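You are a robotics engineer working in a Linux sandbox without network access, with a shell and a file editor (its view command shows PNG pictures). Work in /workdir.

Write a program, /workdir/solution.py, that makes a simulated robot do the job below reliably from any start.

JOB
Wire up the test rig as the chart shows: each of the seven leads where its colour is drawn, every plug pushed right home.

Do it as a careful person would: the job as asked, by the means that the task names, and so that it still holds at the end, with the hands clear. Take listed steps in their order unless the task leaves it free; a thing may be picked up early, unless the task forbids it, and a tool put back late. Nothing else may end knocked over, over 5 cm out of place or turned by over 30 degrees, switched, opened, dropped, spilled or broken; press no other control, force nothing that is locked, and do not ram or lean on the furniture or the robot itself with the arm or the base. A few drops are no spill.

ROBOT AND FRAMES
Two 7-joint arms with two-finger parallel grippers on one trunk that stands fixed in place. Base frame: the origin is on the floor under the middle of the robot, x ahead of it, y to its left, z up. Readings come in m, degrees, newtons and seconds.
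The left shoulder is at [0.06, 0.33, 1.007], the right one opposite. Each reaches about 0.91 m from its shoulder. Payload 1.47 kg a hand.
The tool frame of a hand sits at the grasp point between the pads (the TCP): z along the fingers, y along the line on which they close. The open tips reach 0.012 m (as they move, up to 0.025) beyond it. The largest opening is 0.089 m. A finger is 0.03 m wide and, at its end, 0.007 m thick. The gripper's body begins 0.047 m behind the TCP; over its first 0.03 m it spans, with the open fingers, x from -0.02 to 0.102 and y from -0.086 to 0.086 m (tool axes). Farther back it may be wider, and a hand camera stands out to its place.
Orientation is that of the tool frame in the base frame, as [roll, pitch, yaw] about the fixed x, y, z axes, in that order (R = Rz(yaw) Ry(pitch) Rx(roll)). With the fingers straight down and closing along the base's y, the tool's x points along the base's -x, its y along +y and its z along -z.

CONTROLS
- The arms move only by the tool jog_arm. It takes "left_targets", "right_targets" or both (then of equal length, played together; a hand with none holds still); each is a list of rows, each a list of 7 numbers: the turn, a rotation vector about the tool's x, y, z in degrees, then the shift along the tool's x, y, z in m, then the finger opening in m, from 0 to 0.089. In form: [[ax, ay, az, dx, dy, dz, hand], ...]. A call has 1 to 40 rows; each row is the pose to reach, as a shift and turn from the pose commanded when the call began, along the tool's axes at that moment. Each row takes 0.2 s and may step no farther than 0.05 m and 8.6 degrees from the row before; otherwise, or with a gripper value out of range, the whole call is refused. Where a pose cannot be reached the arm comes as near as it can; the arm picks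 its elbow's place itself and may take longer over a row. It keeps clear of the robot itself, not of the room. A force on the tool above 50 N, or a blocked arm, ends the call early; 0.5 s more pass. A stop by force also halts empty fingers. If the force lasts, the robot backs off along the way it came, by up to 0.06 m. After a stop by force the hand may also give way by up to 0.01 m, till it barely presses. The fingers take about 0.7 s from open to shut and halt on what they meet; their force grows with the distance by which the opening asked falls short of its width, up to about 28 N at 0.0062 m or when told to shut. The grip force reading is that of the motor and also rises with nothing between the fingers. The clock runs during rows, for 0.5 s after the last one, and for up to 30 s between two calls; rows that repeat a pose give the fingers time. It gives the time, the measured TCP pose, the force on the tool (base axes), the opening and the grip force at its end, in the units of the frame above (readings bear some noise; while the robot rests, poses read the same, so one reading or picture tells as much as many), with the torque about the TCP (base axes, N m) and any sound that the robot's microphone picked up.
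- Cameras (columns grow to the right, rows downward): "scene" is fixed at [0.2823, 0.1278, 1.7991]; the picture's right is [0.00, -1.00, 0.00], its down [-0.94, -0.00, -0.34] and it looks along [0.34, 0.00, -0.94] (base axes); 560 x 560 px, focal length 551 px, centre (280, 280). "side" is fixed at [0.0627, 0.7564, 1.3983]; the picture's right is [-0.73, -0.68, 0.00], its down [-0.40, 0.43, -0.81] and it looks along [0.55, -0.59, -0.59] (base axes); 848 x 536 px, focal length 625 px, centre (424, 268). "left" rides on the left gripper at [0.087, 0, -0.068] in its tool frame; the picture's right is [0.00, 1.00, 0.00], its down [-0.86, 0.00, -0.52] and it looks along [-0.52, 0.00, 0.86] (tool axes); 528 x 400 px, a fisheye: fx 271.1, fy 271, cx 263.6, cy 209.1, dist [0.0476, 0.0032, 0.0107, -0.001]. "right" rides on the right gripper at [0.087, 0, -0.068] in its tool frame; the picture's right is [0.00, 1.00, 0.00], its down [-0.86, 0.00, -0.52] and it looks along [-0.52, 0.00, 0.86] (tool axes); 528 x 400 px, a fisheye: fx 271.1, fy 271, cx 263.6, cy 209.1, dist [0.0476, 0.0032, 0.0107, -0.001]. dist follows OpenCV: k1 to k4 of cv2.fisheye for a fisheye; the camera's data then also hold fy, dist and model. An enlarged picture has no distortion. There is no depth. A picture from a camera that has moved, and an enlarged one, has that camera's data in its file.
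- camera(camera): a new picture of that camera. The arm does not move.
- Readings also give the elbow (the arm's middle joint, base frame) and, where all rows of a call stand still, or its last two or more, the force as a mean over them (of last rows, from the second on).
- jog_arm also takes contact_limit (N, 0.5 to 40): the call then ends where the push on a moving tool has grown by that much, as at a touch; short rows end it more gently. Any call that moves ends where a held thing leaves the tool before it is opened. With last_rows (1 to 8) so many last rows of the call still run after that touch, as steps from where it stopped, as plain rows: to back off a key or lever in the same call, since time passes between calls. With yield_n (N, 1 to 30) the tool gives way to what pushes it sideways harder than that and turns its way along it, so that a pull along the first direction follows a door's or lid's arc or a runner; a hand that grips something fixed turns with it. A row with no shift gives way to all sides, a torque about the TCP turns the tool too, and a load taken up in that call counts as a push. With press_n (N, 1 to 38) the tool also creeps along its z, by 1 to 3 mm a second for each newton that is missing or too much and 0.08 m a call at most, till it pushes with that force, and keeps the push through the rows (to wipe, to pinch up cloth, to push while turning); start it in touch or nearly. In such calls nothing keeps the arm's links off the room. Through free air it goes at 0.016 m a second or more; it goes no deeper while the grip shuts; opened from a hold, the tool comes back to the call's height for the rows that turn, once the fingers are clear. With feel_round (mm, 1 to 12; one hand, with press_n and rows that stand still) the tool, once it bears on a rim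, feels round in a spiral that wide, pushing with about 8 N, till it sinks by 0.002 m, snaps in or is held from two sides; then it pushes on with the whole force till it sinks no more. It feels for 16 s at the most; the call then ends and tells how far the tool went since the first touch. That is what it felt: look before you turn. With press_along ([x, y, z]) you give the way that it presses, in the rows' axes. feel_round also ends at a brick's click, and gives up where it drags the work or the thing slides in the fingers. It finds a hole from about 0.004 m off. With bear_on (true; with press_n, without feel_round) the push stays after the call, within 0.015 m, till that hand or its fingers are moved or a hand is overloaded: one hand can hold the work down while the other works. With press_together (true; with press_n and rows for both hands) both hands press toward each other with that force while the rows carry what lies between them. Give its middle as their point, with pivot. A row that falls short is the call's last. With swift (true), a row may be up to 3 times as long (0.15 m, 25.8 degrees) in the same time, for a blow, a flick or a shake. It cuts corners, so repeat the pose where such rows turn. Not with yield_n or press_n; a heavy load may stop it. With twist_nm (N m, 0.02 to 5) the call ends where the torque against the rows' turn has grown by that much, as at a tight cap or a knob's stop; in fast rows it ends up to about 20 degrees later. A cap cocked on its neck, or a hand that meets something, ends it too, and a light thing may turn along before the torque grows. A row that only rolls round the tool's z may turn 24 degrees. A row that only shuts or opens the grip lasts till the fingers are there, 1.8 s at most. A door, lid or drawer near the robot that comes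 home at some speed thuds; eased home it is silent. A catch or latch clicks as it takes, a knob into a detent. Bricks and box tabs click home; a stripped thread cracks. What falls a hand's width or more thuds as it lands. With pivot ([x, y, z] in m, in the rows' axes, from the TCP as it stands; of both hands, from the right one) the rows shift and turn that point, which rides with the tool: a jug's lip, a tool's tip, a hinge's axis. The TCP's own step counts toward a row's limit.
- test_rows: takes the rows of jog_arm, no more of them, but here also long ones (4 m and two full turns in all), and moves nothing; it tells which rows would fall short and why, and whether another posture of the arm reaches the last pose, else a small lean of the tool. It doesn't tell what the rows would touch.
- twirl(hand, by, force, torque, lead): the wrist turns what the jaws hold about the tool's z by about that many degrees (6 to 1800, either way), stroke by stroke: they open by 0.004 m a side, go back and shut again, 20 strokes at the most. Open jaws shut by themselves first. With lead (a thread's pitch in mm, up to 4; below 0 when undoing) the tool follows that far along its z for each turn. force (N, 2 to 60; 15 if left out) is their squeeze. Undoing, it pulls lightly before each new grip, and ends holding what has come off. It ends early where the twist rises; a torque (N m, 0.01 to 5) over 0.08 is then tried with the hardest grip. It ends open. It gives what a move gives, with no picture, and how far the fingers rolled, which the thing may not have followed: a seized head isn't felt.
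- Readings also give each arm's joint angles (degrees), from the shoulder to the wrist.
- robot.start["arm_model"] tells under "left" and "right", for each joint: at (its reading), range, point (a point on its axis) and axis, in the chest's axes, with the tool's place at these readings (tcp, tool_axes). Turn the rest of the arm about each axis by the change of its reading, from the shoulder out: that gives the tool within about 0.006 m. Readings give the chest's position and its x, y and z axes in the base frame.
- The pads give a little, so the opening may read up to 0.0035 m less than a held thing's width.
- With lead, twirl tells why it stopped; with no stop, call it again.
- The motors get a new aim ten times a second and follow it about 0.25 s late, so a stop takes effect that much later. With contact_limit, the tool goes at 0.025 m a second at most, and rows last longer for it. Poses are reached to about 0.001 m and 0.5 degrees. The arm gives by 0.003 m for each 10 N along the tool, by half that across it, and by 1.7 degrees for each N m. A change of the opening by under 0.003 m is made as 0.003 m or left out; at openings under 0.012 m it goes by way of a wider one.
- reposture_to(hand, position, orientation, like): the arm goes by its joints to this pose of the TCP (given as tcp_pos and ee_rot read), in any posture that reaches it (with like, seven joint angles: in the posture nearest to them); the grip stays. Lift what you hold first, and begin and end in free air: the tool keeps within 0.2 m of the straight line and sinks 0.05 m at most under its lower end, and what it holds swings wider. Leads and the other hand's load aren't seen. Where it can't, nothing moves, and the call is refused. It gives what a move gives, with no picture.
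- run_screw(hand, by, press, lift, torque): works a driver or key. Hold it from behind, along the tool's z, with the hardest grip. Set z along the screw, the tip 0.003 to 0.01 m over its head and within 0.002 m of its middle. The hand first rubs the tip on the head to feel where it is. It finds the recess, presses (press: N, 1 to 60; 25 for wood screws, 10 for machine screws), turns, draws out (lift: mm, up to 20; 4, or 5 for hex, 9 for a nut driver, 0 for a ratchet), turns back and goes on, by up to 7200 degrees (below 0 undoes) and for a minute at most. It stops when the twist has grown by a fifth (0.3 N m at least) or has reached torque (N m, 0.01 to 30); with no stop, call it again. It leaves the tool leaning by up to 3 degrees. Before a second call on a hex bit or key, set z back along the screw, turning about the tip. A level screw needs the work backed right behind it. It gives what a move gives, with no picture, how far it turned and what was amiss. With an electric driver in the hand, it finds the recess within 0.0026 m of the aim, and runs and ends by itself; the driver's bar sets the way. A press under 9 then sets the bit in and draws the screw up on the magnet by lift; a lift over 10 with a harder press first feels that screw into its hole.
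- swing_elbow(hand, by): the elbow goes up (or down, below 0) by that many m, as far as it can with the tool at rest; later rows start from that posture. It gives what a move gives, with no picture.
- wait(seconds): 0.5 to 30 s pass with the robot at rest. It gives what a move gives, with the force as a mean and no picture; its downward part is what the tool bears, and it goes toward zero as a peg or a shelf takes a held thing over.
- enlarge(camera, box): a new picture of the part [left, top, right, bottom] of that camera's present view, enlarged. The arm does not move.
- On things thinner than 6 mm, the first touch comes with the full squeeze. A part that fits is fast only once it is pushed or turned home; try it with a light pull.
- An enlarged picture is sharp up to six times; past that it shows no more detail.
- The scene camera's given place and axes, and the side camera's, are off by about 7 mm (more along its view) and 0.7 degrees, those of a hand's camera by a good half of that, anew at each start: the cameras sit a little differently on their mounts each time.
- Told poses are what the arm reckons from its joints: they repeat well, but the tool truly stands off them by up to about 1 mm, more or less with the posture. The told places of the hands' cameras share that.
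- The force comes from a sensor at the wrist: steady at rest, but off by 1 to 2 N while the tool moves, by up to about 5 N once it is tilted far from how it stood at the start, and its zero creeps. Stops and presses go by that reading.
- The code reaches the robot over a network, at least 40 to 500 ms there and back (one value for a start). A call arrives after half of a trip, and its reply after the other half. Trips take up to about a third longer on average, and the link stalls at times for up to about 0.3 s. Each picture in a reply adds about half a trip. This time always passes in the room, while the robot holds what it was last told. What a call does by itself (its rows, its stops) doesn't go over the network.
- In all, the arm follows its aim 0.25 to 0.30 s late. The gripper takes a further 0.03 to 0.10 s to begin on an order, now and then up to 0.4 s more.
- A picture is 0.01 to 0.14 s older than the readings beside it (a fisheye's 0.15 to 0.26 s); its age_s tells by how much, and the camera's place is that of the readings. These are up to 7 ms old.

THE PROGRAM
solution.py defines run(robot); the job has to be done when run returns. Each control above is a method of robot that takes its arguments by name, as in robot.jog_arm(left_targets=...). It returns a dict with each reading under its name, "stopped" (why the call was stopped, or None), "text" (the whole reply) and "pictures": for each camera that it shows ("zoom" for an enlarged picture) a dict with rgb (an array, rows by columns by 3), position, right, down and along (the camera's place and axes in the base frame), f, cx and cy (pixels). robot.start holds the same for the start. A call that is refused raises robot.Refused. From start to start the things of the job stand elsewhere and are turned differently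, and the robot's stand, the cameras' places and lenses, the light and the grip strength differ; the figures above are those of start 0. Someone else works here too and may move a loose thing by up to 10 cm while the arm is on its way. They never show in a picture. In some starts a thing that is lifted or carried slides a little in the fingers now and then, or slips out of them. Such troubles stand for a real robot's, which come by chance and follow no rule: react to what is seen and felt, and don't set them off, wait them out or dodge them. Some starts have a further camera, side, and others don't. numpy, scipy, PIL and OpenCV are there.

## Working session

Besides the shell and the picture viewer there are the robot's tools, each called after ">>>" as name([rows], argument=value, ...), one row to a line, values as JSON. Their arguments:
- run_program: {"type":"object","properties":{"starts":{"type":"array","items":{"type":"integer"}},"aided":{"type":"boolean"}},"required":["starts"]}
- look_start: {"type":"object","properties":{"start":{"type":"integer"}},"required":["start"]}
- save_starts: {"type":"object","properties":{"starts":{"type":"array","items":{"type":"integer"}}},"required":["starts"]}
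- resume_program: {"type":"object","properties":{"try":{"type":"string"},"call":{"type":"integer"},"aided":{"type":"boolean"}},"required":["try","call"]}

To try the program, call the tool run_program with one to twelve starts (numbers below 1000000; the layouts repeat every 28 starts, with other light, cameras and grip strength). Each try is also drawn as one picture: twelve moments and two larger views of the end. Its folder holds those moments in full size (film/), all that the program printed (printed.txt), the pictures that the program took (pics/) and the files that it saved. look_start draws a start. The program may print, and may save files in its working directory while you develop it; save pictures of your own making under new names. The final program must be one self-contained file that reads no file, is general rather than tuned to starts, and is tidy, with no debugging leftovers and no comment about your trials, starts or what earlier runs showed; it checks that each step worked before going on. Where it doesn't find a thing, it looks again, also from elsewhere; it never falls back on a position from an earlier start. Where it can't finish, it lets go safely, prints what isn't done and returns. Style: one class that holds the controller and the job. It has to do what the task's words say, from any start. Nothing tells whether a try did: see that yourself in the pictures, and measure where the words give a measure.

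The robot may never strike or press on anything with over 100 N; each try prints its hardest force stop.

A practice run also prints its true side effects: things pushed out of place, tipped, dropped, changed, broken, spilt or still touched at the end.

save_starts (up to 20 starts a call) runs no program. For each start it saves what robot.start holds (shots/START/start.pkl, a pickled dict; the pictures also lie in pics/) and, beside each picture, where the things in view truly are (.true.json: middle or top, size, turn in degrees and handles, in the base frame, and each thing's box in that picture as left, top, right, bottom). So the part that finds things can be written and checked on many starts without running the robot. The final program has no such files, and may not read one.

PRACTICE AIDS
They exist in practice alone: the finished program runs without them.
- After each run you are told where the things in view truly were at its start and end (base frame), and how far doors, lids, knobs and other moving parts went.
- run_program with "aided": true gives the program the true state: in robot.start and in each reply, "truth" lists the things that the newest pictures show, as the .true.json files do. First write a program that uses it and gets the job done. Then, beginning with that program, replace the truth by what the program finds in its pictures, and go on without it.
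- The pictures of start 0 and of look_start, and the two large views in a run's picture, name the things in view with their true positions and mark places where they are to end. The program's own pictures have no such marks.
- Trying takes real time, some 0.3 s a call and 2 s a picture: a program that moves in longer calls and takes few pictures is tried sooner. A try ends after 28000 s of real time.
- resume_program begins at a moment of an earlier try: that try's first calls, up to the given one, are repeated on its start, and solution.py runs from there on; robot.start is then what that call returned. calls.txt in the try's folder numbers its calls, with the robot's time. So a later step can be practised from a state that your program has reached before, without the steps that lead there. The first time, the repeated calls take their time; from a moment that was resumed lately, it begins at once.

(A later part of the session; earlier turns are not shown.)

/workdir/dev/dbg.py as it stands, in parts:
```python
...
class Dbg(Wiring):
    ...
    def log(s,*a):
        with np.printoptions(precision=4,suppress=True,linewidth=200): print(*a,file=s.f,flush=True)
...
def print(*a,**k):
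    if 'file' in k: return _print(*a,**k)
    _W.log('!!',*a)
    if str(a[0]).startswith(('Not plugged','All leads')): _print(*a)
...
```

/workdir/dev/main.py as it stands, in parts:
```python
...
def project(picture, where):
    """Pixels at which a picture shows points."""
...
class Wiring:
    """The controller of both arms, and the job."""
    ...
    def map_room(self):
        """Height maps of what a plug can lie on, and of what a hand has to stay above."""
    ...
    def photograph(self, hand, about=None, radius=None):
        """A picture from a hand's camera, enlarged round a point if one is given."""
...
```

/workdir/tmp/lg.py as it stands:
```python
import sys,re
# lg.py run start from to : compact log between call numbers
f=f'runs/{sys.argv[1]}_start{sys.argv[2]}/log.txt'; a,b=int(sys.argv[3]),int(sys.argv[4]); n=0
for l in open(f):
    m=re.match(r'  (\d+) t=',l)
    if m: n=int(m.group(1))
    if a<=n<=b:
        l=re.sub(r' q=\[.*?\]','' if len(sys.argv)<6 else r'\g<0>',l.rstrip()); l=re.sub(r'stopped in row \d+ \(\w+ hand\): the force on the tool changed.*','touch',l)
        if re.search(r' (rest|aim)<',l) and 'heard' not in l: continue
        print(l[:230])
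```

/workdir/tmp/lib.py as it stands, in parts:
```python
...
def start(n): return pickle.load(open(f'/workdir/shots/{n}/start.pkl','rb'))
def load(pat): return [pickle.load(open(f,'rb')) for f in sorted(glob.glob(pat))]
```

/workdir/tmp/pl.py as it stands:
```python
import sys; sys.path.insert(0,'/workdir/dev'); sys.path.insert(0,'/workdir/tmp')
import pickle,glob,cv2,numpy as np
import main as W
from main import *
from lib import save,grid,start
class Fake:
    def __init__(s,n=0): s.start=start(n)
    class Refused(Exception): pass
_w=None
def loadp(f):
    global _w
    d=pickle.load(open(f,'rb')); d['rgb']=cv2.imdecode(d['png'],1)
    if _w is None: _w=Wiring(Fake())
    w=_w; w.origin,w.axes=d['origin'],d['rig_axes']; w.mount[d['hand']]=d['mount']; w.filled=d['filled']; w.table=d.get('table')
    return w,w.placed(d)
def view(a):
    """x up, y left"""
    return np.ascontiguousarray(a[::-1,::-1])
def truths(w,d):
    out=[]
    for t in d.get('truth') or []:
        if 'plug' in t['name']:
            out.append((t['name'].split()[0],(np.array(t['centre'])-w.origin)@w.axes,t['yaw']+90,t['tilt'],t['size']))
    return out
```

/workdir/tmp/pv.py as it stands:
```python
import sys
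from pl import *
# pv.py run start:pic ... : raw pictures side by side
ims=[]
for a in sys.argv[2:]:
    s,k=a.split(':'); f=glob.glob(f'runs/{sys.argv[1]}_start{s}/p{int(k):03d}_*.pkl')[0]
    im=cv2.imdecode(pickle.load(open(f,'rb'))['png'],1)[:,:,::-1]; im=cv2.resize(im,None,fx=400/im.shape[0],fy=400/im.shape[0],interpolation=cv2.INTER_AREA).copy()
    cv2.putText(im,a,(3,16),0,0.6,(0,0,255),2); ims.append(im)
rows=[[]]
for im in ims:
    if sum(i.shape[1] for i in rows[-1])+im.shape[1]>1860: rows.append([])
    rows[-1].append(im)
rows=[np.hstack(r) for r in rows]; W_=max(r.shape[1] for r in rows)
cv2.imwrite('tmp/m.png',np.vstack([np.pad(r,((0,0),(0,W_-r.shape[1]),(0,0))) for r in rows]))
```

```bash
cd /workdir && python tmp/lg.py 041 27 44 75 | cut -c1-170; sed -n 60,72p runs/041_start27/calls.txt; cat > tmp/exp_see.py <<'E'

import pickle,os
def run(robot):
    import json
    cfg=json.load(open('/workdir/tmp/see.json'))
    c=cfg[min(cfg,key=lambda k:abs(float(k)-robot.start['clock']))]
    w=Wiring.__new__(Wiring); w.robot=robot; w.state=dict(robot.start); w.snapped=w.popped=False
    d=os.path.dirname(c['state'])
    w.__dict__.update(pickle.load(open(c['state'],'rb'))); w.map_room(); w.lens=pickle.load(open(d+'/lens.pkl','rb'))
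    P=w.sockets[c['socket']]+[0,0,0.02]; h=c['hand']
    p=w.photograph(h,P,0.07); cv2.imwrite('a.png',p['rgb'][:,:,::-1])
    for cam in('scene','side'):
        try: p=robot.camera(camera=cam)['pictures'][cam]
        except Exception: continue
        p=dict(p,axes=np.array([p['right'],p['down'],p['along']]),position=np.array(p['position']))
        u=project(p,w.origin+w.axes@P); r=45
        z=robot.enlarge(camera=cam,box=[int(u[0]-r),int(u[1]-r),int(u[0]+r),int(u[1]+r)])['pictures']['zoom']
        cv2.imwrite(cam+'.png',z['rgb'][:,:,::-1])
E
echo '{"438":{"state":"/workdir/runs/041_start12/state_0242.pkl","socket":"jig +","hand":"right"},"110":{"state":"/workdir/runs/041_start27/state_0044.pkl","socket":"supply +","hand":"right"}}' > tmp/see.json; cat dev/main.py tmp/exp_see.py > solution.py
```

```text
  44 t=63 wire<wire r [1.5 -250.1 249.8 | 90 65.2 -0] F=[-0.4, -0.4, -0.4] gap=88.8
== red supply + call 44 real 92
  45 t=64 reposture<rest l [-287.5 288.0 299.8 | -90 -0.0 -0] F=[-0.2, 0.2, 0.1] gap=88.8
  pic 11 find_plugs
  detect (-61,197,0 350 ban 1.09) (-69,164,0 350 ban 1.09) (-32,154,0 160 ban 0.48) (114,124,0 180 ban 0.48) (-23,187,0 160 ban 0.47)
  pic 12 look_closely
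  detect (-62,198,0 348 ban 1.20) (-70,164,0 348 ban 1.18) (-12,186,0 168 ban 0.57) (-15,153,0 168 ban 0.57) (9,147,0 168 ban 0.47)
>> take banana [-70. 164.   0.] 348
  53 t=76 reach_for<take l [-57.7 162.2 24.4 | -11 -30.3 -0] F=[0.2, 0.4, 0.4] gap=21.6
  54 t=79 touch_down<reach_for l [-57.2 162.3 0.0 | -12 -30.0 0] F=[0.1, 0.1, 1.3] gap=21.6 touch
  55 t=80 fingers<take l [-57.2 162.3 0.2 | -12 -30.0 0] F=[-0.1, 0.1, 1.2] gap=12.0
  56 t=83 gauge<deliver l [-11.2 100.1 214.9 | -12 5.1 -0] F=[-0.2, -0.3, -0.1] gap=12.0
  REFUSED reposture_to ['reposture', 'gauge'] it found no way there; nothing moved
  REFUSED reposture_to ['reposture', 'gauge'] it found no way there; nothing moved
  57 t=86 gauge<deliver l [-9.5 100.7 214.9 | -12 55.0 0] F=[-0.3, -0.1, 0.4] gap=12.0
  pic 13 gauge
  held 37 lean 60/60 tip -5.0 -42.5 roll 0 true tilt 6 vs 5 err [ 0.9 -1.5  3.3]
  59 t=91 approach<push_in l [104.7 45.2 143.8 | 0 60.0 0] F=[-0.1, -0.7, -0.3] gap=12.0
  60 t=92 push_in<push_in l [106.3 46.8 118.3 | -0 60.0 0] F=[-0.3, -0.3, -0.4] gap=12.0
  61 t=94 peck<push_in l [105.6 46.2 116.1 | -0 60.0 0] F=[-0.1, -0.4, 0.2] gap=12.0 touch
  73 t=107 ease_off<ease_off l [104.1 44.4 103.1 | 0 62.4 0] F=[-0.6, -0.3, 2.7] gap=12.0 heard: snap touch
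  PUSH supply + L60 FAIL (0.2,-1.4)0.8:3 1.2:5 5.6:3 6.1:6 6.8:7 7.1:10 7.5:12 8.2:15 10.3:15 10.3:18 (-1.3,-1.8)10.7:22 | miss [0. 0.]
  74 t=109 deliver<take l [104.3 44.7 131.9 | 0 62.3 0] F=[-0.3, -0.4, -0.7] gap=12.0 heard: pop
  75 t=111 gauge<deliver l [-9.7 100.2 215.4 | -12 54.7 -0] F=[-0.3, -0.2, -0.1] gap=12.0
  pic 14 gauge
  held 37 lean 58/60 tip -5.7 -41.5 roll 0 true tilt 6 vs 3 err [ 0.6 -1.   3.6]
60 92.5 s jog_arm
61 94.0 s jog_arm
62 95.3 s jog_arm
63 96.4 s jog_arm
64 97.4 s jog_arm
65 98.5 s jog_arm
66 99.6 s jog_arm
67 100.6 s jog_arm
68 101.7 s jog_arm
69 102.8 s jog_arm
70 103.8 s jog_arm
71 104.9 s jog_arm
72 106.0 s jog_arm
```

>>> resume_program(try="041_start27", call=72, aided=true)

```text
start 27: the program crashed; ended at 106 s after 0 calls; force stops 0; side effects: tr red lead b is still touched; picture: runs/042_start27/film.png
truly, at the start (base frame, m): black lead middle [0.715, 0.258, 0.794]; black plug middle [0.612, 0.305, 0.756], turned -102.0 degrees; black plug middle [0.605, 0.272, 0.756], turned -102.0 degrees; red lead middle [0.667, 0.335, 0.753]; red plug middle [0.546, 0.381, 0.756], turned -104.0 degrees; red plug middle [0.538, 0.348, 0.756], turned -104.0 degrees; yellow lead middle [0.657, 0.476, 0.753]; yellow plug middle [0.529, 0.457, 0.756], turned -73.0 degrees; yellow plug middle [0.539, 0.425, 0.756], turned -74.0 degrees; grey lead middle [0.715, 0.49, 0.755]; grey plug middle [0.61, 0.555, 0.756], turned -107.0 degrees; grey plug middle [0.584, 0.51, 0.756], turned -107.0 degrees; white lead middle [0.78, -0.147, 0.752]; white plug middle [0.661, -0.107, 0.754], turned -101.0 degrees; white plug middle [0.654, -0.141, 0.754], turned -101.0 degrees; blue lead middle [0.703, -0.23, 0.753]
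truly, at the end (base frame, m): black lead middle [0.714, 0.265, 0.791]; black plug middle [0.611, 0.304, 0.756], turned -98.0 degrees; black plug middle [0.595, 0.274, 0.757], turned -100.0 degrees; red lead middle [0.72, 0.295, 0.799]; red plug middle [0.567, 0.384, 0.756], turned 92.0 degrees; red plug middle [0.716, 0.228, 0.831], turned -89.0 degrees; yellow lead middle [0.657, 0.476, 0.753]; yellow plug middle [0.529, 0.457, 0.756], turned -73.0 degrees; yellow plug middle [0.539, 0.425, 0.756], turned -74.0 degrees; grey lead middle [0.715, 0.49, 0.755]; grey plug middle [0.61, 0.555, 0.756], turned -107.0 degrees; grey plug middle [0.584, 0.51, 0.756], turned -107.0 degrees; white lead middle [0.78, -0.147, 0.752]; white plug middle [0.661, -0.107, 0.754], turned -101.0 degrees; white plug middle [0.654, -0.141, 0.754], turned -101.0 degrees; blue lead middle [0.703, -0.23, 0.753]
Traceback (most recent call last):
  File "solution.py", line 1285, in run
    P=w.sockets[c['socket']]+[0,0,0.02]; h=c['hand']
      ^^^^^^^^^
AttributeError: 'Wiring' object has no attribute 'sockets'
```

```bash
cd /workdir && sed -i "s/P=w.sockets\[c\['socket'\]\]+\[0,0,0.02\]/f_,x_,y_,_=SOCKETS[c['socket']]; P=np.array([x_,y_,FACES[f_][4]+0.015])/" tmp/exp_see.py && cat dev/main.py tmp/exp_see.py > solution.py
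```

```text
(no output)
```

>>> resume_program(try="041_start27", call=72, aided=true)

```text
start 27: the program ran to its end; ended at 107 s after 5 calls; force stops 0; side effects: tr red lead b is still touched; picture: runs/043_start27/film.png
truly, at the start (base frame, m): black lead middle [0.715, 0.258, 0.794]; black plug middle [0.612, 0.305, 0.756], turned -102.0 degrees; black plug middle [0.605, 0.272, 0.756], turned -102.0 degrees; red lead middle [0.667, 0.335, 0.753]; red plug middle [0.546, 0.381, 0.756], turned -104.0 degrees; red plug middle [0.538, 0.348, 0.756], turned -104.0 degrees; yellow lead middle [0.657, 0.476, 0.753]; yellow plug middle [0.529, 0.457, 0.756], turned -73.0 degrees; yellow plug middle [0.539, 0.425, 0.756], turned -74.0 degrees; grey lead middle [0.715, 0.49, 0.755]; grey plug middle [0.61, 0.555, 0.756], turned -107.0 degrees; grey plug middle [0.584, 0.51, 0.756], turned -107.0 degrees; white lead middle [0.78, -0.147, 0.752]; white plug middle [0.661, -0.107, 0.754], turned -101.0 degrees; white plug middle [0.654, -0.141, 0.754], turned -101.0 degrees; blue lead middle [0.703, -0.23, 0.753]
truly, at the end (base frame, m): black lead middle [0.714, 0.265, 0.791]; black plug middle [0.611, 0.304, 0.756], turned -98.0 degrees; black plug middle [0.595, 0.274, 0.757], turned -100.0 degrees; red lead middle [0.72, 0.295, 0.799]; red plug middle [0.567, 0.384, 0.756], turned 92.0 degrees; red plug middle [0.716, 0.228, 0.831], turned -89.0 degrees; yellow lead middle [0.657, 0.476, 0.753]; yellow plug middle [0.529, 0.457, 0.756], turned -73.0 degrees; yellow plug middle [0.539, 0.425, 0.756], turned -74.0 degrees; grey lead middle [0.715, 0.49, 0.755]; grey plug middle [0.61, 0.555, 0.756], turned -107.0 degrees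; grey plug middle [0.584, 0.51, 0.756], turned -107.0 degrees; white lead middle [0.78, -0.147, 0.752]; white plug middle [0.661, -0.107, 0.754], turned -101.0 degrees; white plug middle [0.654, -0.141, 0.754], turned -101.0 degrees; blue lead middle [0.703, -0.23, 0.753]
```

```bash
cd /workdir && cat > tmp/cat.py <<'E'
import sys,cv2,numpy as np,os
H=int(os.environ.get('H',500))
ims=[cv2.imread(f) for f in sys.argv[1:] if os.path.exists(f)]
ims=[cv2.resize(i,None,fx=H/i.shape[0],fy=H/i.shape[0],interpolation=cv2.INTER_AREA) for i in ims]
cv2.imwrite('tmp/m.png',np.hstack([i[:H] for i in ims]))
E
python tmp/cat.py runs/043_start27/{a,scene,side}.png
```

```text
(no output)
```

View /workdir/tmp/m.png

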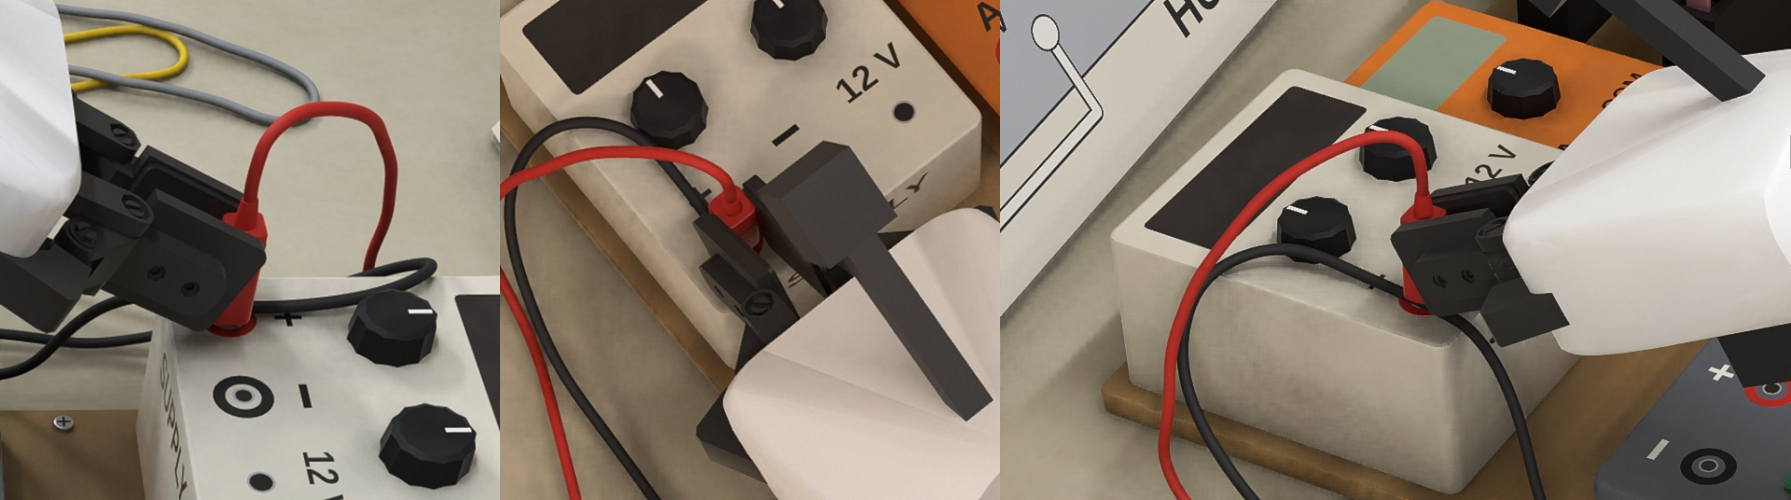

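>>> resume_program(try="041_start12", call=272, aided=true)

```text
start 12: the program ran to its end; ended at 438 s after 5 calls; force stops 0; side effects: tr yellow lead b is still touched; picture: runs/044_start12/film.png
truly, at the start (base frame, m): black lead middle [0.761, 0.266, 0.753]; black plug middle [0.634, 0.245, 0.756], turned -73.0 degrees; black plug middle [0.644, 0.213, 0.756], turned -74.0 degrees; red lead middle [0.675, 0.302, 0.753]; red plug middle [0.545, 0.312, 0.756], turned -86.0 degrees; red plug middle [0.548, 0.279, 0.756], turned -86.0 degrees; yellow lead middle [0.689, 0.359, 0.753]; yellow plug middle [0.562, 0.38, 0.756], turned -93.0 degrees; yellow plug middle [0.56, 0.346, 0.756], turned -93.0 degrees; grey lead middle [0.663, 0.46, 0.753]; grey plug middle [0.538, 0.478, 0.756], turned -90.0 degrees; grey plug middle [0.538, 0.444, 0.756], turned -90.0 degrees; white lead middle [0.634, -0.188, 0.752]; white plug middle [0.518, -0.14, 0.754], turned -105.0 degrees; white plug middle [0.509, -0.173, 0.754], turned -105.0 degrees; blue lead middle [0.774, -0.276, 0.752]
truly, at the end (base frame, m): black lead middle [0.708, 0.205, 0.839]; black plug middle [0.717, 0.143, 0.829], turned -90.0 degrees; black plug middle [0.617, 0.175, 0.795], turned -180.0 degrees; red lead middle [0.783, 0.118, 0.858]; red plug middle [0.717, 0.057, 0.803], turned -179.0 degrees; red plug middle [0.717, 0.178, 0.829], turned -91.0 degrees; yellow lead middle [0.66, 0.238, 0.803]; yellow plug middle [0.568, 0.382, 0.756], turned -157.0 degrees; yellow plug middle [0.617, 0.132, 0.795], turned -90.0 degrees; grey lead middle [0.673, 0.145, 0.824]; grey plug middle [0.604, 0.015, 0.793], turned -54.0 degrees; grey plug middle [0.717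, 0.108, 0.83], turned -90.0 degrees; white lead middle [0.634, -0.188, 0.752]; white plug middle [0.518, -0.14, 0.754], turned -105.0 degrees; white plug middle [0.509, -0.173, 0.754], turned -105.0 degrees; blue lead middle [0.774, -0.276, 0.752]
```

```bash
cd /workdir; python tmp/cat.py runs/044_start12/{a,scene,side}.png
```

```text
(no output)
```

View /workdir/tmp/m.png

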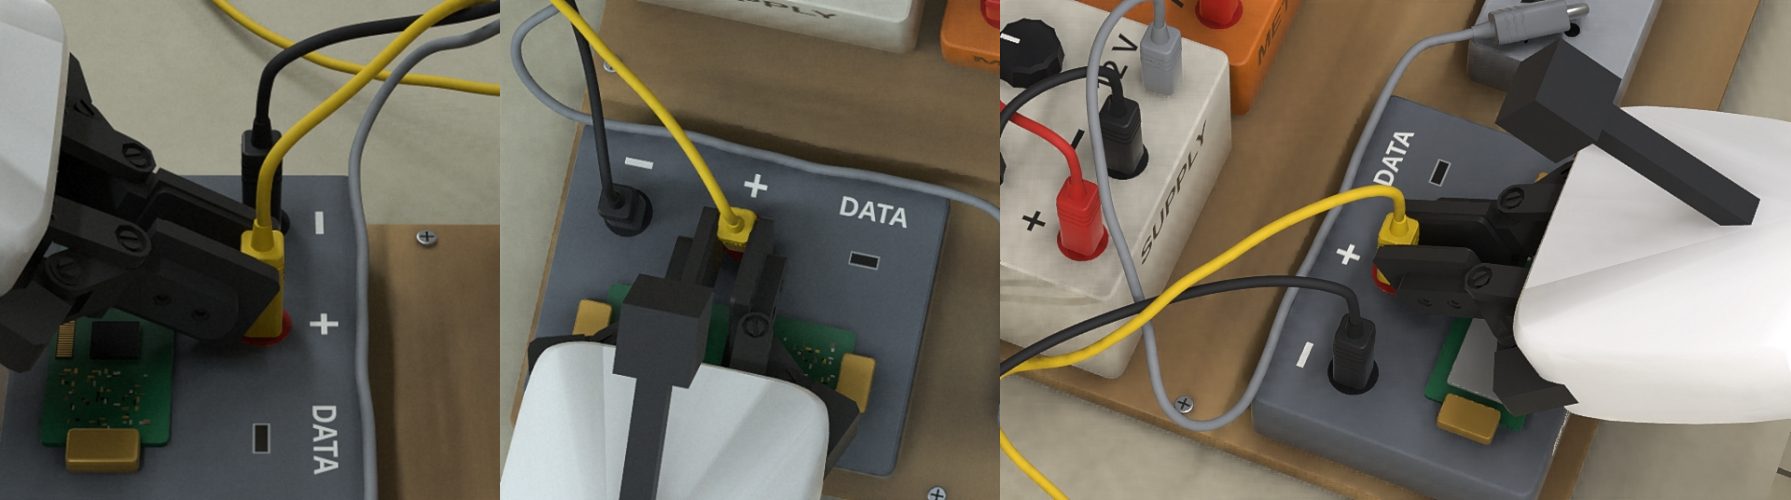

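```bash
cd /workdir && python tmp/lg.py 041 12 212 246 q | cut -c1-220; grep -n "heard" runs/041_start12/log.txt | cut -c1-60,150-260 | head -20
```

```text
  212 t=341 release<deliver l [46.4 -24.0 228.1 | -0 25.0 -0] F=[-0.5, -0.6, -1.1] gap=18.7 q=[84, 30, -71, 104, 29, 43, 4, 1.25]
== grey hub 12V call 212 real 649
  215 t=349 reposture<rest l [-286.9 338.2 300.0 | -90 0.1 -0] F=[0.0, -0.2, -0.1] gap=18.7 q=[-22, -32, -6, 129, -3, 84, -117, 1.28]
  pic 28 find_plugs
  detect (2,261,0 310 bar 1.01) (167,97,0 140 bar 0.61) (-78,7,10 90 bar 0.59) (-78,39,10 270 bar 0.58) (140,120,0 320 bar 0.55)
  pic 29 look_closely
  detect (3,260,0 312 bar 1.20) (44,207,0 124 bar 0.52) (26,234,0 132 bar 0.50)
>> take barrel [  3. 260.   0.] 312
  223 t=360 reach_for<take l [12.9 248.8 25.0 | -48 -30.1 -0] F=[0.1, -0.6, 1.2] gap=21.6 q=[9, 48, -8, 74, -15, 80, -41, 1.16]
  224 t=363 touch_down<reach_for l [12.9 250.2 3.4 | -48 -30.1 -0] F=[-0.1, -0.9, 2.2] gap=21.6 q=[8, 50, -8, 75, -15, 77, -40, 1.15] touch
  225 t=364 fingers<take l [12.9 250.1 3.5 | -48 -30.0 -0] F=[-0.2, -1.1, 1.9] gap=12.5 q=[8, 50, -8, 75, -15, 77, -40, 1.15]
  226 t=368 gauge<deliver l [19.1 49.4 214.5 | -12 5.0 0] F=[-0.3, -0.3, -0.6] gap=12.5 q=[19, 16, -5, 94, 1, 65, 2, 1.27]
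  227 t=371 reposture<gauge l [19.8 50.2 214.8 | -12 55.0 -0] F=[-0.9, -1.1, -2.5] gap=12.5 q=[18, 4, 0, 144, 12, -23, -7, 1.29]
  pic 30 gauge
  held 33 lean 58/60 tip -3.5 -34.7 roll 0 true tilt 6 vs 3 err [ 0.2 -0.9  3.1]
  229 t=375 approach<push_in l [-19.8 -123.1 99.8 | 0 58.0 0] F=[-1.2, -1.5, -1.9] gap=12.5 q=[52, 40, 2, 115, 72, -47, -30, 1.2]
  230 t=376 approach<push_in l [-19.8 -123.3 100.1 | 0 58.0 0] F=[-1.1, -1.6, -1.9] gap=12.5 q=[52, 40, 2, 115, 72, -47, -30, 1.2] left hand out of reach, approached as far as the arm can: row 1
  231 t=377 push_in<push_in l [-19.9 -122.7 75.5 | -0 58.0 0] F=[-1.0, -1.6, -1.8] gap=12.5 q=[51, 43, 2, 115, 68, -48, -25, 1.19]
  232 t=379 peck<push_in l [-19.9 -123.4 72.3 | -0 58.0 -0] F=[-0.6, -2.4, -1.5] gap=12.5 q=[51, 43, 2, 115, 67, -48, -24, 1.19] touch
  240 t=388 ease_off<ease_off l [-20.7 -122.9 62.9 | 0 58.9 -0] F=[1.4, -2.8, -1.6] gap=12.0 q=[52, 46, 2, 114, 66, -50, -22, 1.18] touch
  PUSH hub 12V L58 OK (0.1,-1.0)-0.3:4 0.4:7 1.8:8 2.5:11 2.8:13 (-0.5,-0.4)7.3:10* 7.3:14 | miss [ 0. -1.]
  241 t=389 fingers<release l [-23.7 -123.9 61.5 | -0 57.8 0] F=[-0.7, -1.5, -1.8] gap=18.7 q=[52, 45, 2, 115, 67, -49, -23, 1.18]
  242 t=391 release<deliver l [-79.0 -122.4 193.1 | -0 25.3 -0] F=[-0.6, -0.9, -0.7] gap=18.7 q=[26, 32, 30, 80, 140, -60, -114, 1.23]
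== yellow jig + call 242 real 791
  cannot follow [ -0.29   0.34   0.3  -90.     0.     0.  ] (row 2: joint 6, 7 at its end (1 is at the shoulder); short by 0.016 m
  246 t=397 reposture<rest l [-287.4 338.4 299.6 | -90 0.1 0] F=[0.0, -0.2, 0.0] gap=18.7 q=[-22, -33, -6, 129, -3, 84, -117, 1.28]
227:  274 t=441 deliver<take l [6.1 0.4 95.1 | 0 59.9 -1] F=
250:  317 t=500 deliver<take l [9.2 2.7 97.9 | 15 61.7 -1] F
429:  566 t=875 ease_off<ease_off l [9.2 2.4 67.8 | 15 61.0 pped in row 3 (left hand): the force on the tool changed by as much as was asked; the commanded pose now lies o
431:  567 t=877 deliver<take l [9.3 2.6 97.1 | 15 61.1 -0] F
472:  627 t=968 ease_off<ease_off l [9.4 -2.8 67.2 | -15 61.topped in row 3 (left hand): the force on the tool changed by as much as was asked; the commanded pose now lies
474:  628 t=970 deliver<take l [9.3 -3.0 96.7 | -15 62.0 -0]
```

```bash
cd /workdir && cat > tmp/tr.py <<'E'
import sys,glob,pickle,numpy as np
# tr.py run start colour : true plug places in the rig frame at each picture
run,st,col=sys.argv[1:4]
last=None
for f in sorted(glob.glob(f'runs/{run}_start{st}/p*.pkl')):
    d=pickle.load(open(f,'rb'))
    t=[(np.round((np.array(x['centre'])-d['origin'])@d['rig_axes']*1e3).astype(int).tolist(),x['tilt']) for x in d['truth'] or [] if x['name'].startswith(col+' plug')]
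    if t and t!=last and 'survey' not in f: print(f.split('/')[-1],d['job'],t)
    last=t or last
E
python tmp/tr.py 041 12 grey; python tmp/tr.py 041 15 grey;  python tmp/tr.py 041 27 grey
```

```text
p011_find_plugs.pkl ('red', 'supply +') [([-79, 346, 6], 90), ([-79, 312, 6], 90)]
p027_gauge.pkl ('grey', 'supply 12V') [([-47, 299, 8], 74), ([-17, 102, 197], 6)]
p028_find_plugs.pkl ('grey', 'hub 12V') [([0, 263, 6], 89), ([101, -24, 80], 0)]
p030_gauge.pkl ('grey', 'hub 12V') [([15, 52, 196], 6), ([101, -24, 80], 0)]
p031_find_plugs.pkl ('yellow', 'jig +') [([-23, -122, 44], 1), ([101, -24, 80], 0)]
p034_gauge.pkl ('yellow', 'jig +') [([-23, -122, 44], 0), ([101, -24, 80], 0)]
p042_gauge.pkl ('yellow', 'jig +') [([-23, -122, 44], 1), ([101, -24, 80], 0)]
p012_find_plugs.pkl ('red', 'supply +') [([-73, 362, 6], 90), ([-77, 328, 6], 90)]
p030_gauge.pkl ('grey', 'supply 12V') [([-34, 294, 7], 83), ([-19, 102, 196], 8)]
p031_find_plugs.pkl ('grey', 'hub 12V') [([12, 241, 8], 81), ([99, -25, 80], 2)]
p033_gauge.pkl ('grey', 'hub 12V') [([11, 52, 198], 2), ([99, -25, 80], 1)]
p034_find_plugs.pkl ('yellow', 'jig +') [([-25, -123, 44], 0), ([99, -25, 80], 1)]
p061_gauge.pkl ('yellow', 'jig +') [([-25, -123, 44], 1), ([99, -25, 80], 1)]
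p068_gauge.pkl ('yellow', 'jig +') [([-25, -123, 44], 1), ([99, -25, 80], 0)]
p070_find_plugs.pkl ('yellow', 'jig +') [([-25, -123, 44], 1), ([99, -25, 80], 1)]
p011_find_plugs.pkl ('red', 'supply +') [([-6, 373, 6], 90), ([-32, 329, 6], 89)]
p034_gauge.pkl ('grey', 'supply 12V') [([11, 314, 8], 75), ([-17, 103, 195], 5)]
p035_find_plugs.pkl ('grey', 'hub 12V') [([28, 263, 10], 96), ([99, -24, 80], 1)]
p037_gauge.pkl ('grey', 'hub 12V') [([9, 53, 196], 11), ([99, -24, 80], 1)]
p038_find_plugs.pkl ('yellow', 'jig +') [([-25, -121, 44], 1), ([99, -24, 80], 1)]
p049_gauge.pkl ('yellow', 'meter COM') [([-25, -121, 44], 2), ([99, -24, 80], 1)]
p050_gauge.pkl ('yellow', 'meter COM') [([-25, -121, 44], 2), ([99, -24, 80], 0)]
p063_gauge.pkl ('yellow', 'meter COM') [([-25, -121, 44], 1), ([99, -24, 80], 0)]
```

```bash
cd /workdir && python - <<'E'
import cv2,numpy as np
ims=[]
for s in (15,27,12):
    im=cv2.imread(f'runs/041_start{s}/film.png'); print(im.shape)
E
ls runs/041_start15/film; python - <<'E'
import sys; sys.path.insert(0,'/workdir/tmp')
import pickle,cv2,glob,numpy as np
ims=[]
for s,k in((12,31),(12,36),(12,54),(15,34),(15,70)):
    f=glob.glob(f'/workdir/runs/041_start{s}/p{k:03d}_*.pkl')[0]
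    im=cv2.imdecode(pickle.load(open(f,'rb'))['png'],1)[:130,280:500]
    ims.append(cv2.resize(im,None,fx=2.5,fy=2.5,interpolation=cv2.INTER_CUBIC))
ims.append(ims[0]*0)
cv2.imwrite('/workdir/tmp/m.png',np.vstack([np.hstack(ims[:3]),np.hstack(ims[3:])]))
E
```

```text
(1000, 1280, 3)
(1000, 1280, 3)
(1000, 1280, 3)
00_0s.png
01_41s.png
02_92s.png
03_136s.png
04_192s.png
05_274s.png
06_427s.png
07_591s.png
08_730s.png
09_856s.png
10_1054s.png
11_1230s.png
```

View /workdir/tmp/m.png

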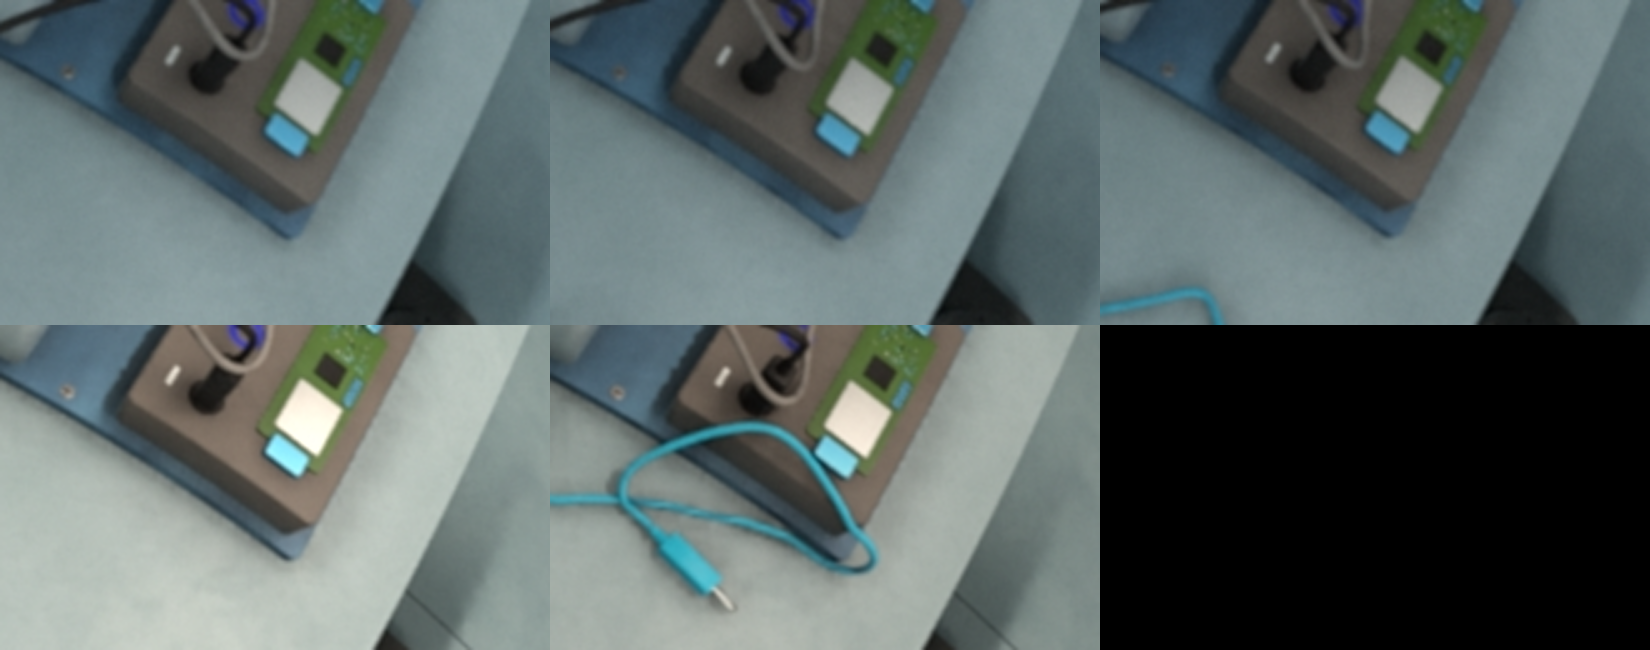

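```bash
cd /workdir && grep -nE "pic |^>>|no way|detect" runs/041_start22/log.txt | sed -n 24,90p | cut -c1-170
```

```text
70:  REFUSED reposture_to ['reposture', 'gauge'] it found no way there; nothing moved
72:  pic 17 gauge
85:  pic 18 find_plugs
86:  detect (-45,105,0 340 ban 0.89) (31,85,0 170 ban 0.69) (-38,86,0 0 ban 0.66) (-147,176,0 90 ban 0.63) (-2,90,0 180 ban 0.61)
88:  pic 19 look_closely
89:  detect (-45,108,0 340 ban 0.97) (-37,89,0 0 ban 0.88) (2,91,0 184 ban 0.67) (27,89,0 172 ban 0.51)
90:>> take banana [-37.  89.   0.] 0
91:   no way
92:>> take banana [-45. 108.   0.] 340
93:   no way
94:>> shift banana [-37.  89.   0.] 0
95:   no way
96:>> shift banana [-45. 108.   0.] 340
107:  pic 20 find_plugs
108:  detect (-29,88,0 0 ban 0.92) (-37,147,0 330 ban 0.88) (-147,176,0 90 ban 0.66) (-147,208,0 270 ban 0.47)
110:  pic 21 look_closely
111:  detect (-37,150,0 332 ban 1.14) (-28,90,0 0 ban 1.13) (-4,132,0 152 ban 0.53) (20,92,0 184 ban 0.48) (23,122,0 160 ban 0.47)
112:>> take banana [-28.  90.   0.] 0
113:   no way
114:>> shift banana [-28.  90.   0.] 0
125:  pic 22 find_plugs
126:  detect (-27,157,0 350 ban 0.94) (-15,182,0 320 ban 0.91) (-147,191,0 270 ban 0.73) (56,133,0 330 ban 0.60) (-147,159,0 90 ban 0.58)
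128:  pic 23 look_closely
129:  detect (-28,159,0 344 ban 1.15) (-18,184,0 320 ban 1.13) (35,145,0 144 ban 0.57)
130:>> take banana [-28. 159.   0.] 344
131:   no way
132:>> take banana [-18. 184.   0.] 320
133:   no way
134:>> nudge banana [-28. 159.   0.] 344
142:  pic 24 find_plugs
143:  detect (-43,161,0 340 ban 0.98) (-23,180,0 310 ban 0.94) (-147,176,0 90 ban 0.62) (53,120,0 330 ban 0.60) (81,104,0 150 ban 0.54)
145:  pic 25 look_closely
146:  detect (-23,181,0 312 ban 1.16) (-42,160,0 340 ban 1.15) (17,140,0 136 ban 0.58) (-9,146,0 156 ban 0.47)
147:>> take banana [-42. 160.   0.] 340
148:   no way
149:>> take banana [-23. 181.   0.] 312
150:   no way
151:>> nudge banana [-42. 160.   0.] 340
159:  pic 26 find_plugs
160:  detect (-44,161,0 340 ban 0.97) (-27,178,0 320 ban 0.97) (-147,176,0 90 ban 0.64) (41,129,0 320 ban 0.57) (76,106,0 150 ban 0.54)
162:  pic 27 look_closely
163:  detect (-45,162,0 336 ban 1.16) (-27,180,0 316 ban 1.15) (16,143,0 168 ban 0.57)
164:>> take banana [-45. 162.   0.] 336
165:   no way
166:>> take banana [-27. 180.   0.] 316
167:   no way
168:>> shift banana [-45. 162.   0.] 336
179:  pic 28 find_plugs
180:  detect (-48,174,0 320 ban 0.94) (-65,162,0 340 ban 0.93) (-147,176,0 90 ban 0.67) (34,116,0 150 ban 0.58) (3,134,0 330 ban 0.49)
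182:  pic 29 look_closely
183:  detect (-64,163,0 336 ban 1.12) (-48,176,0 320 ban 1.08) (-10,140,0 160 ban 0.55) (12,128,0 144 ban 0.46)
184:>> take banana [-64. 163.   0.] 336
185:   no way
186:>> take banana [-48. 176.   0.] 320
187:   no way
188:>> shift banana [-64. 163.   0.] 336
199:  pic 30 find_plugs
200:  detect (-37,209,0 310 ban 0.81) (-52,202,0 330 ban 0.77) (-147,177,0 90 ban 0.63) (21,153,0 140 ban 0.60) (-17,184,0 130 ban 0.54)
202:  pic 31 look_closely
203:  detect (-52,202,0 328 ban 0.96) (-36,210,0 312 ban 0.96) (8,163,0 140 ban 0.72) (-17,184,0 132 ban 0.52)
204:>> take banana [-52. 202.   0.] 328
205:   no way
206:>> take banana [-36. 210.   0.] 312
207:   no way
208:>> nudge banana [-52. 202.   0.] 328
216:  pic 32 find_plugs
217:  detect (-39,203,0 310 ban 0.89) (-52,193,0 340 ban 0.87) (-147,176,0 90 ban 0.72) (20,155,0 150 ban 0.61) (-17,179,0 130 ban 0.52)
```

```bash
cd /workdir && python tmp/pv.py 041 22:19 22:21 22:23 22:27 22:29 22:31 22:41 22:51
```

```text
(no output)
```

View /workdir/tmp/m.png

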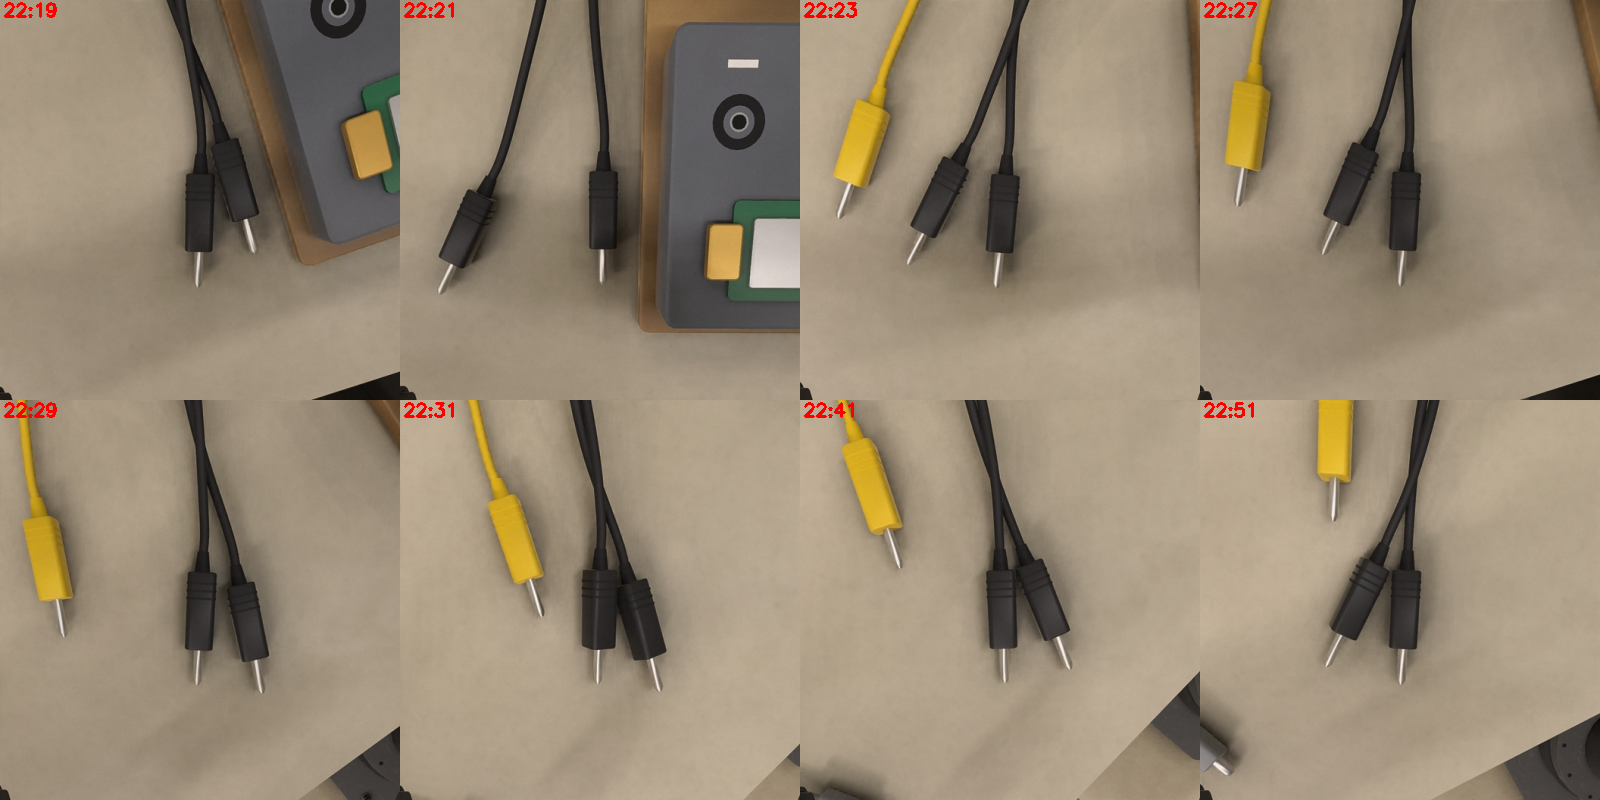

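```bash
cd /workdir && cat > tmp/ev.py <<'E'
import sys,re
# ev.py run start from to: events with picture numbers
f=f'runs/{sys.argv[1]}_start{sys.argv[2]}/log.txt'; a,b=int(sys.argv[3]),int(sys.argv[4]); n=0; out=''
for l in open(f):
    m=re.match(r'  (\d+) t=',l)
    if m: n=int(m.group(1))
    if not a<=n<=b: continue
    l=l.strip()
    if l.startswith('pic') and 'find' in l: out+=f'\n{n} p{l.split()[1]}'
    elif l.startswith('pic'): out+=f' p{l.split()[1]}'
    elif l.startswith('>>'): out+=' '+re.sub(r'[\[\]]| +',' ',l[3:]).replace('.','').replace('  ',' ')
    elif l.startswith('no way'): out+=' X;'
    elif l.startswith('cannot'): out+=' cf'
    elif l.startswith(('held','!!')): out+=' '+l[:60]
    elif l.startswith('PUSH'): out+='\n     '+l[:260]
print(out)
E
python tmp/ev.py 041 14 418 800; python tmp/ev.py 041 16 577 900
```

```text
423 p53 p54 shift C on edge  -15 -398 0 44
440 p55 p56 take C  -2 -418 0 64 X; shift C  -2 -418 0 64
457 p57 p58 take C  -31 -419 0 60 X; nudge C  -31 -419 0 60
471 p59 p60 take C  -36 -429 0 60 X; nudge C  -36 -429 0 60
485 p61 p62 take C  -39 -435 0 56 X; shift C  -39 -435 0 56
502 p63 p64 take C  -59 -419 0 52 X; shift C  -59 -419 0 52
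519 p65 p66 take C  -32 -432 0 56 X; nudge C  -32 -432 0 56
533 p67 p68 take C  -45 -450 0 60 p69 held 22 lean 68/68 tip -2.7 -32.8 roll 0 true tilt 12 vs 13 
     PUSH jig DATA L68 OK (0.4,0.1)-0.1:5 0.3:8 1.4:10 1.9:12 2.4:15 (-0.5,0.5)4.7:14* | miss [0.  0.1]
562 p70 p71 take A -102 -450 0 32 p72 held 27 lean 70/68 tip -3.5 -36.8 roll 0
     PUSH hub 2 L70 OK (-0.7,0.5)1.1:6 1.7:9 3.1:11 3.9:14 (-1.1,0.8)8.3:11* 8.3:17 | miss [0.  0.5] cf
592 p73 p74 take C  -74 -450 0 60 p75 held 24 lean 62/60 tip -2.7 -26.2 roll 0
     PUSH purple phone L62 OK (-0.1,0.4)0.2:6 0.5:8 0.8:10 2.1:12 2.5:14 (-1.6,0.0)6.2:13* | miss [0.  0.4]
618 p76 p77 p78 p79 shift C on edge  39 -242 10 212
641 p80 p81 take A  -48 -334 0 12 X; shift A  -48 -334 0 12
658 p82 p83 take A  -34 -378 0 40 X; nudge A  -34 -378 0 40
672 p84
 cf
583 p62 p63 take C  -47 -303 0 32 p64 held 20 lean 70/68 tip -1.7 -29.3 roll 0 true tilt 13 vs 15  !! white to jig DATA: the plug sits badly in the fingers
604 p65 p66 take C  -60 -308 0 44 p67 held 11 lean 73/75 tip -4.2 -37.2 roll 0 true tilt 8 vs 18 e
     PUSH jig DATA L73 FAIL (-0.5,0.3)5.3:8 5.4:12 | (-0.1,-1.1)5.1:12 (2.0,-1.4)5.2:11 (0.2,-2.0)5.1:11 (0.6,-0.5)5.1:12 (1.1,-2.4)5.2:12 (0.7,0.0)5.3:12 (-0.9,-2.0)5.3:11 (-0.7,-0.5)5.3:12 (2.2,-2.1)5.2:12 (1.6,-0.1)5.3:12 (-1.1,-1.1)5.4:11 (2.3,-1.0)5.2:12 (0.8, p68 held 12 lean 75/75 tip -3.0 -37.5 roll 0 true tilt 7 vs 20 e
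     PUSH jig DATA L75 FAIL (-1.1,0.4)6.3:6 7.2:9 7.3:13 7.2:17 (-3.2,0.5)7.3:22 | 7.4:0 10.3:0 12.2:1 12.1:6 12.1:10 12.0:16 (7.2,-0.2)11.9:18 (7.1,0.0)11.9:24 | miss [0. 0.] !! white to jig DATA: the plug has slipped
675 p69 p70
681 p71 p72 p73 p74
693 p75 p76 p77 p78 shift C on edge  22 -148 10 12 !! white to jig DATA: the fingers shut on nothing
```

```bash
cd /workdir && python tmp/pv.py 041 14:56 14:58 14:62 14:66 14:76 14:79 14:81 14:83 16:63 16:64 16:66 16:67
```

```text
(no output)
```

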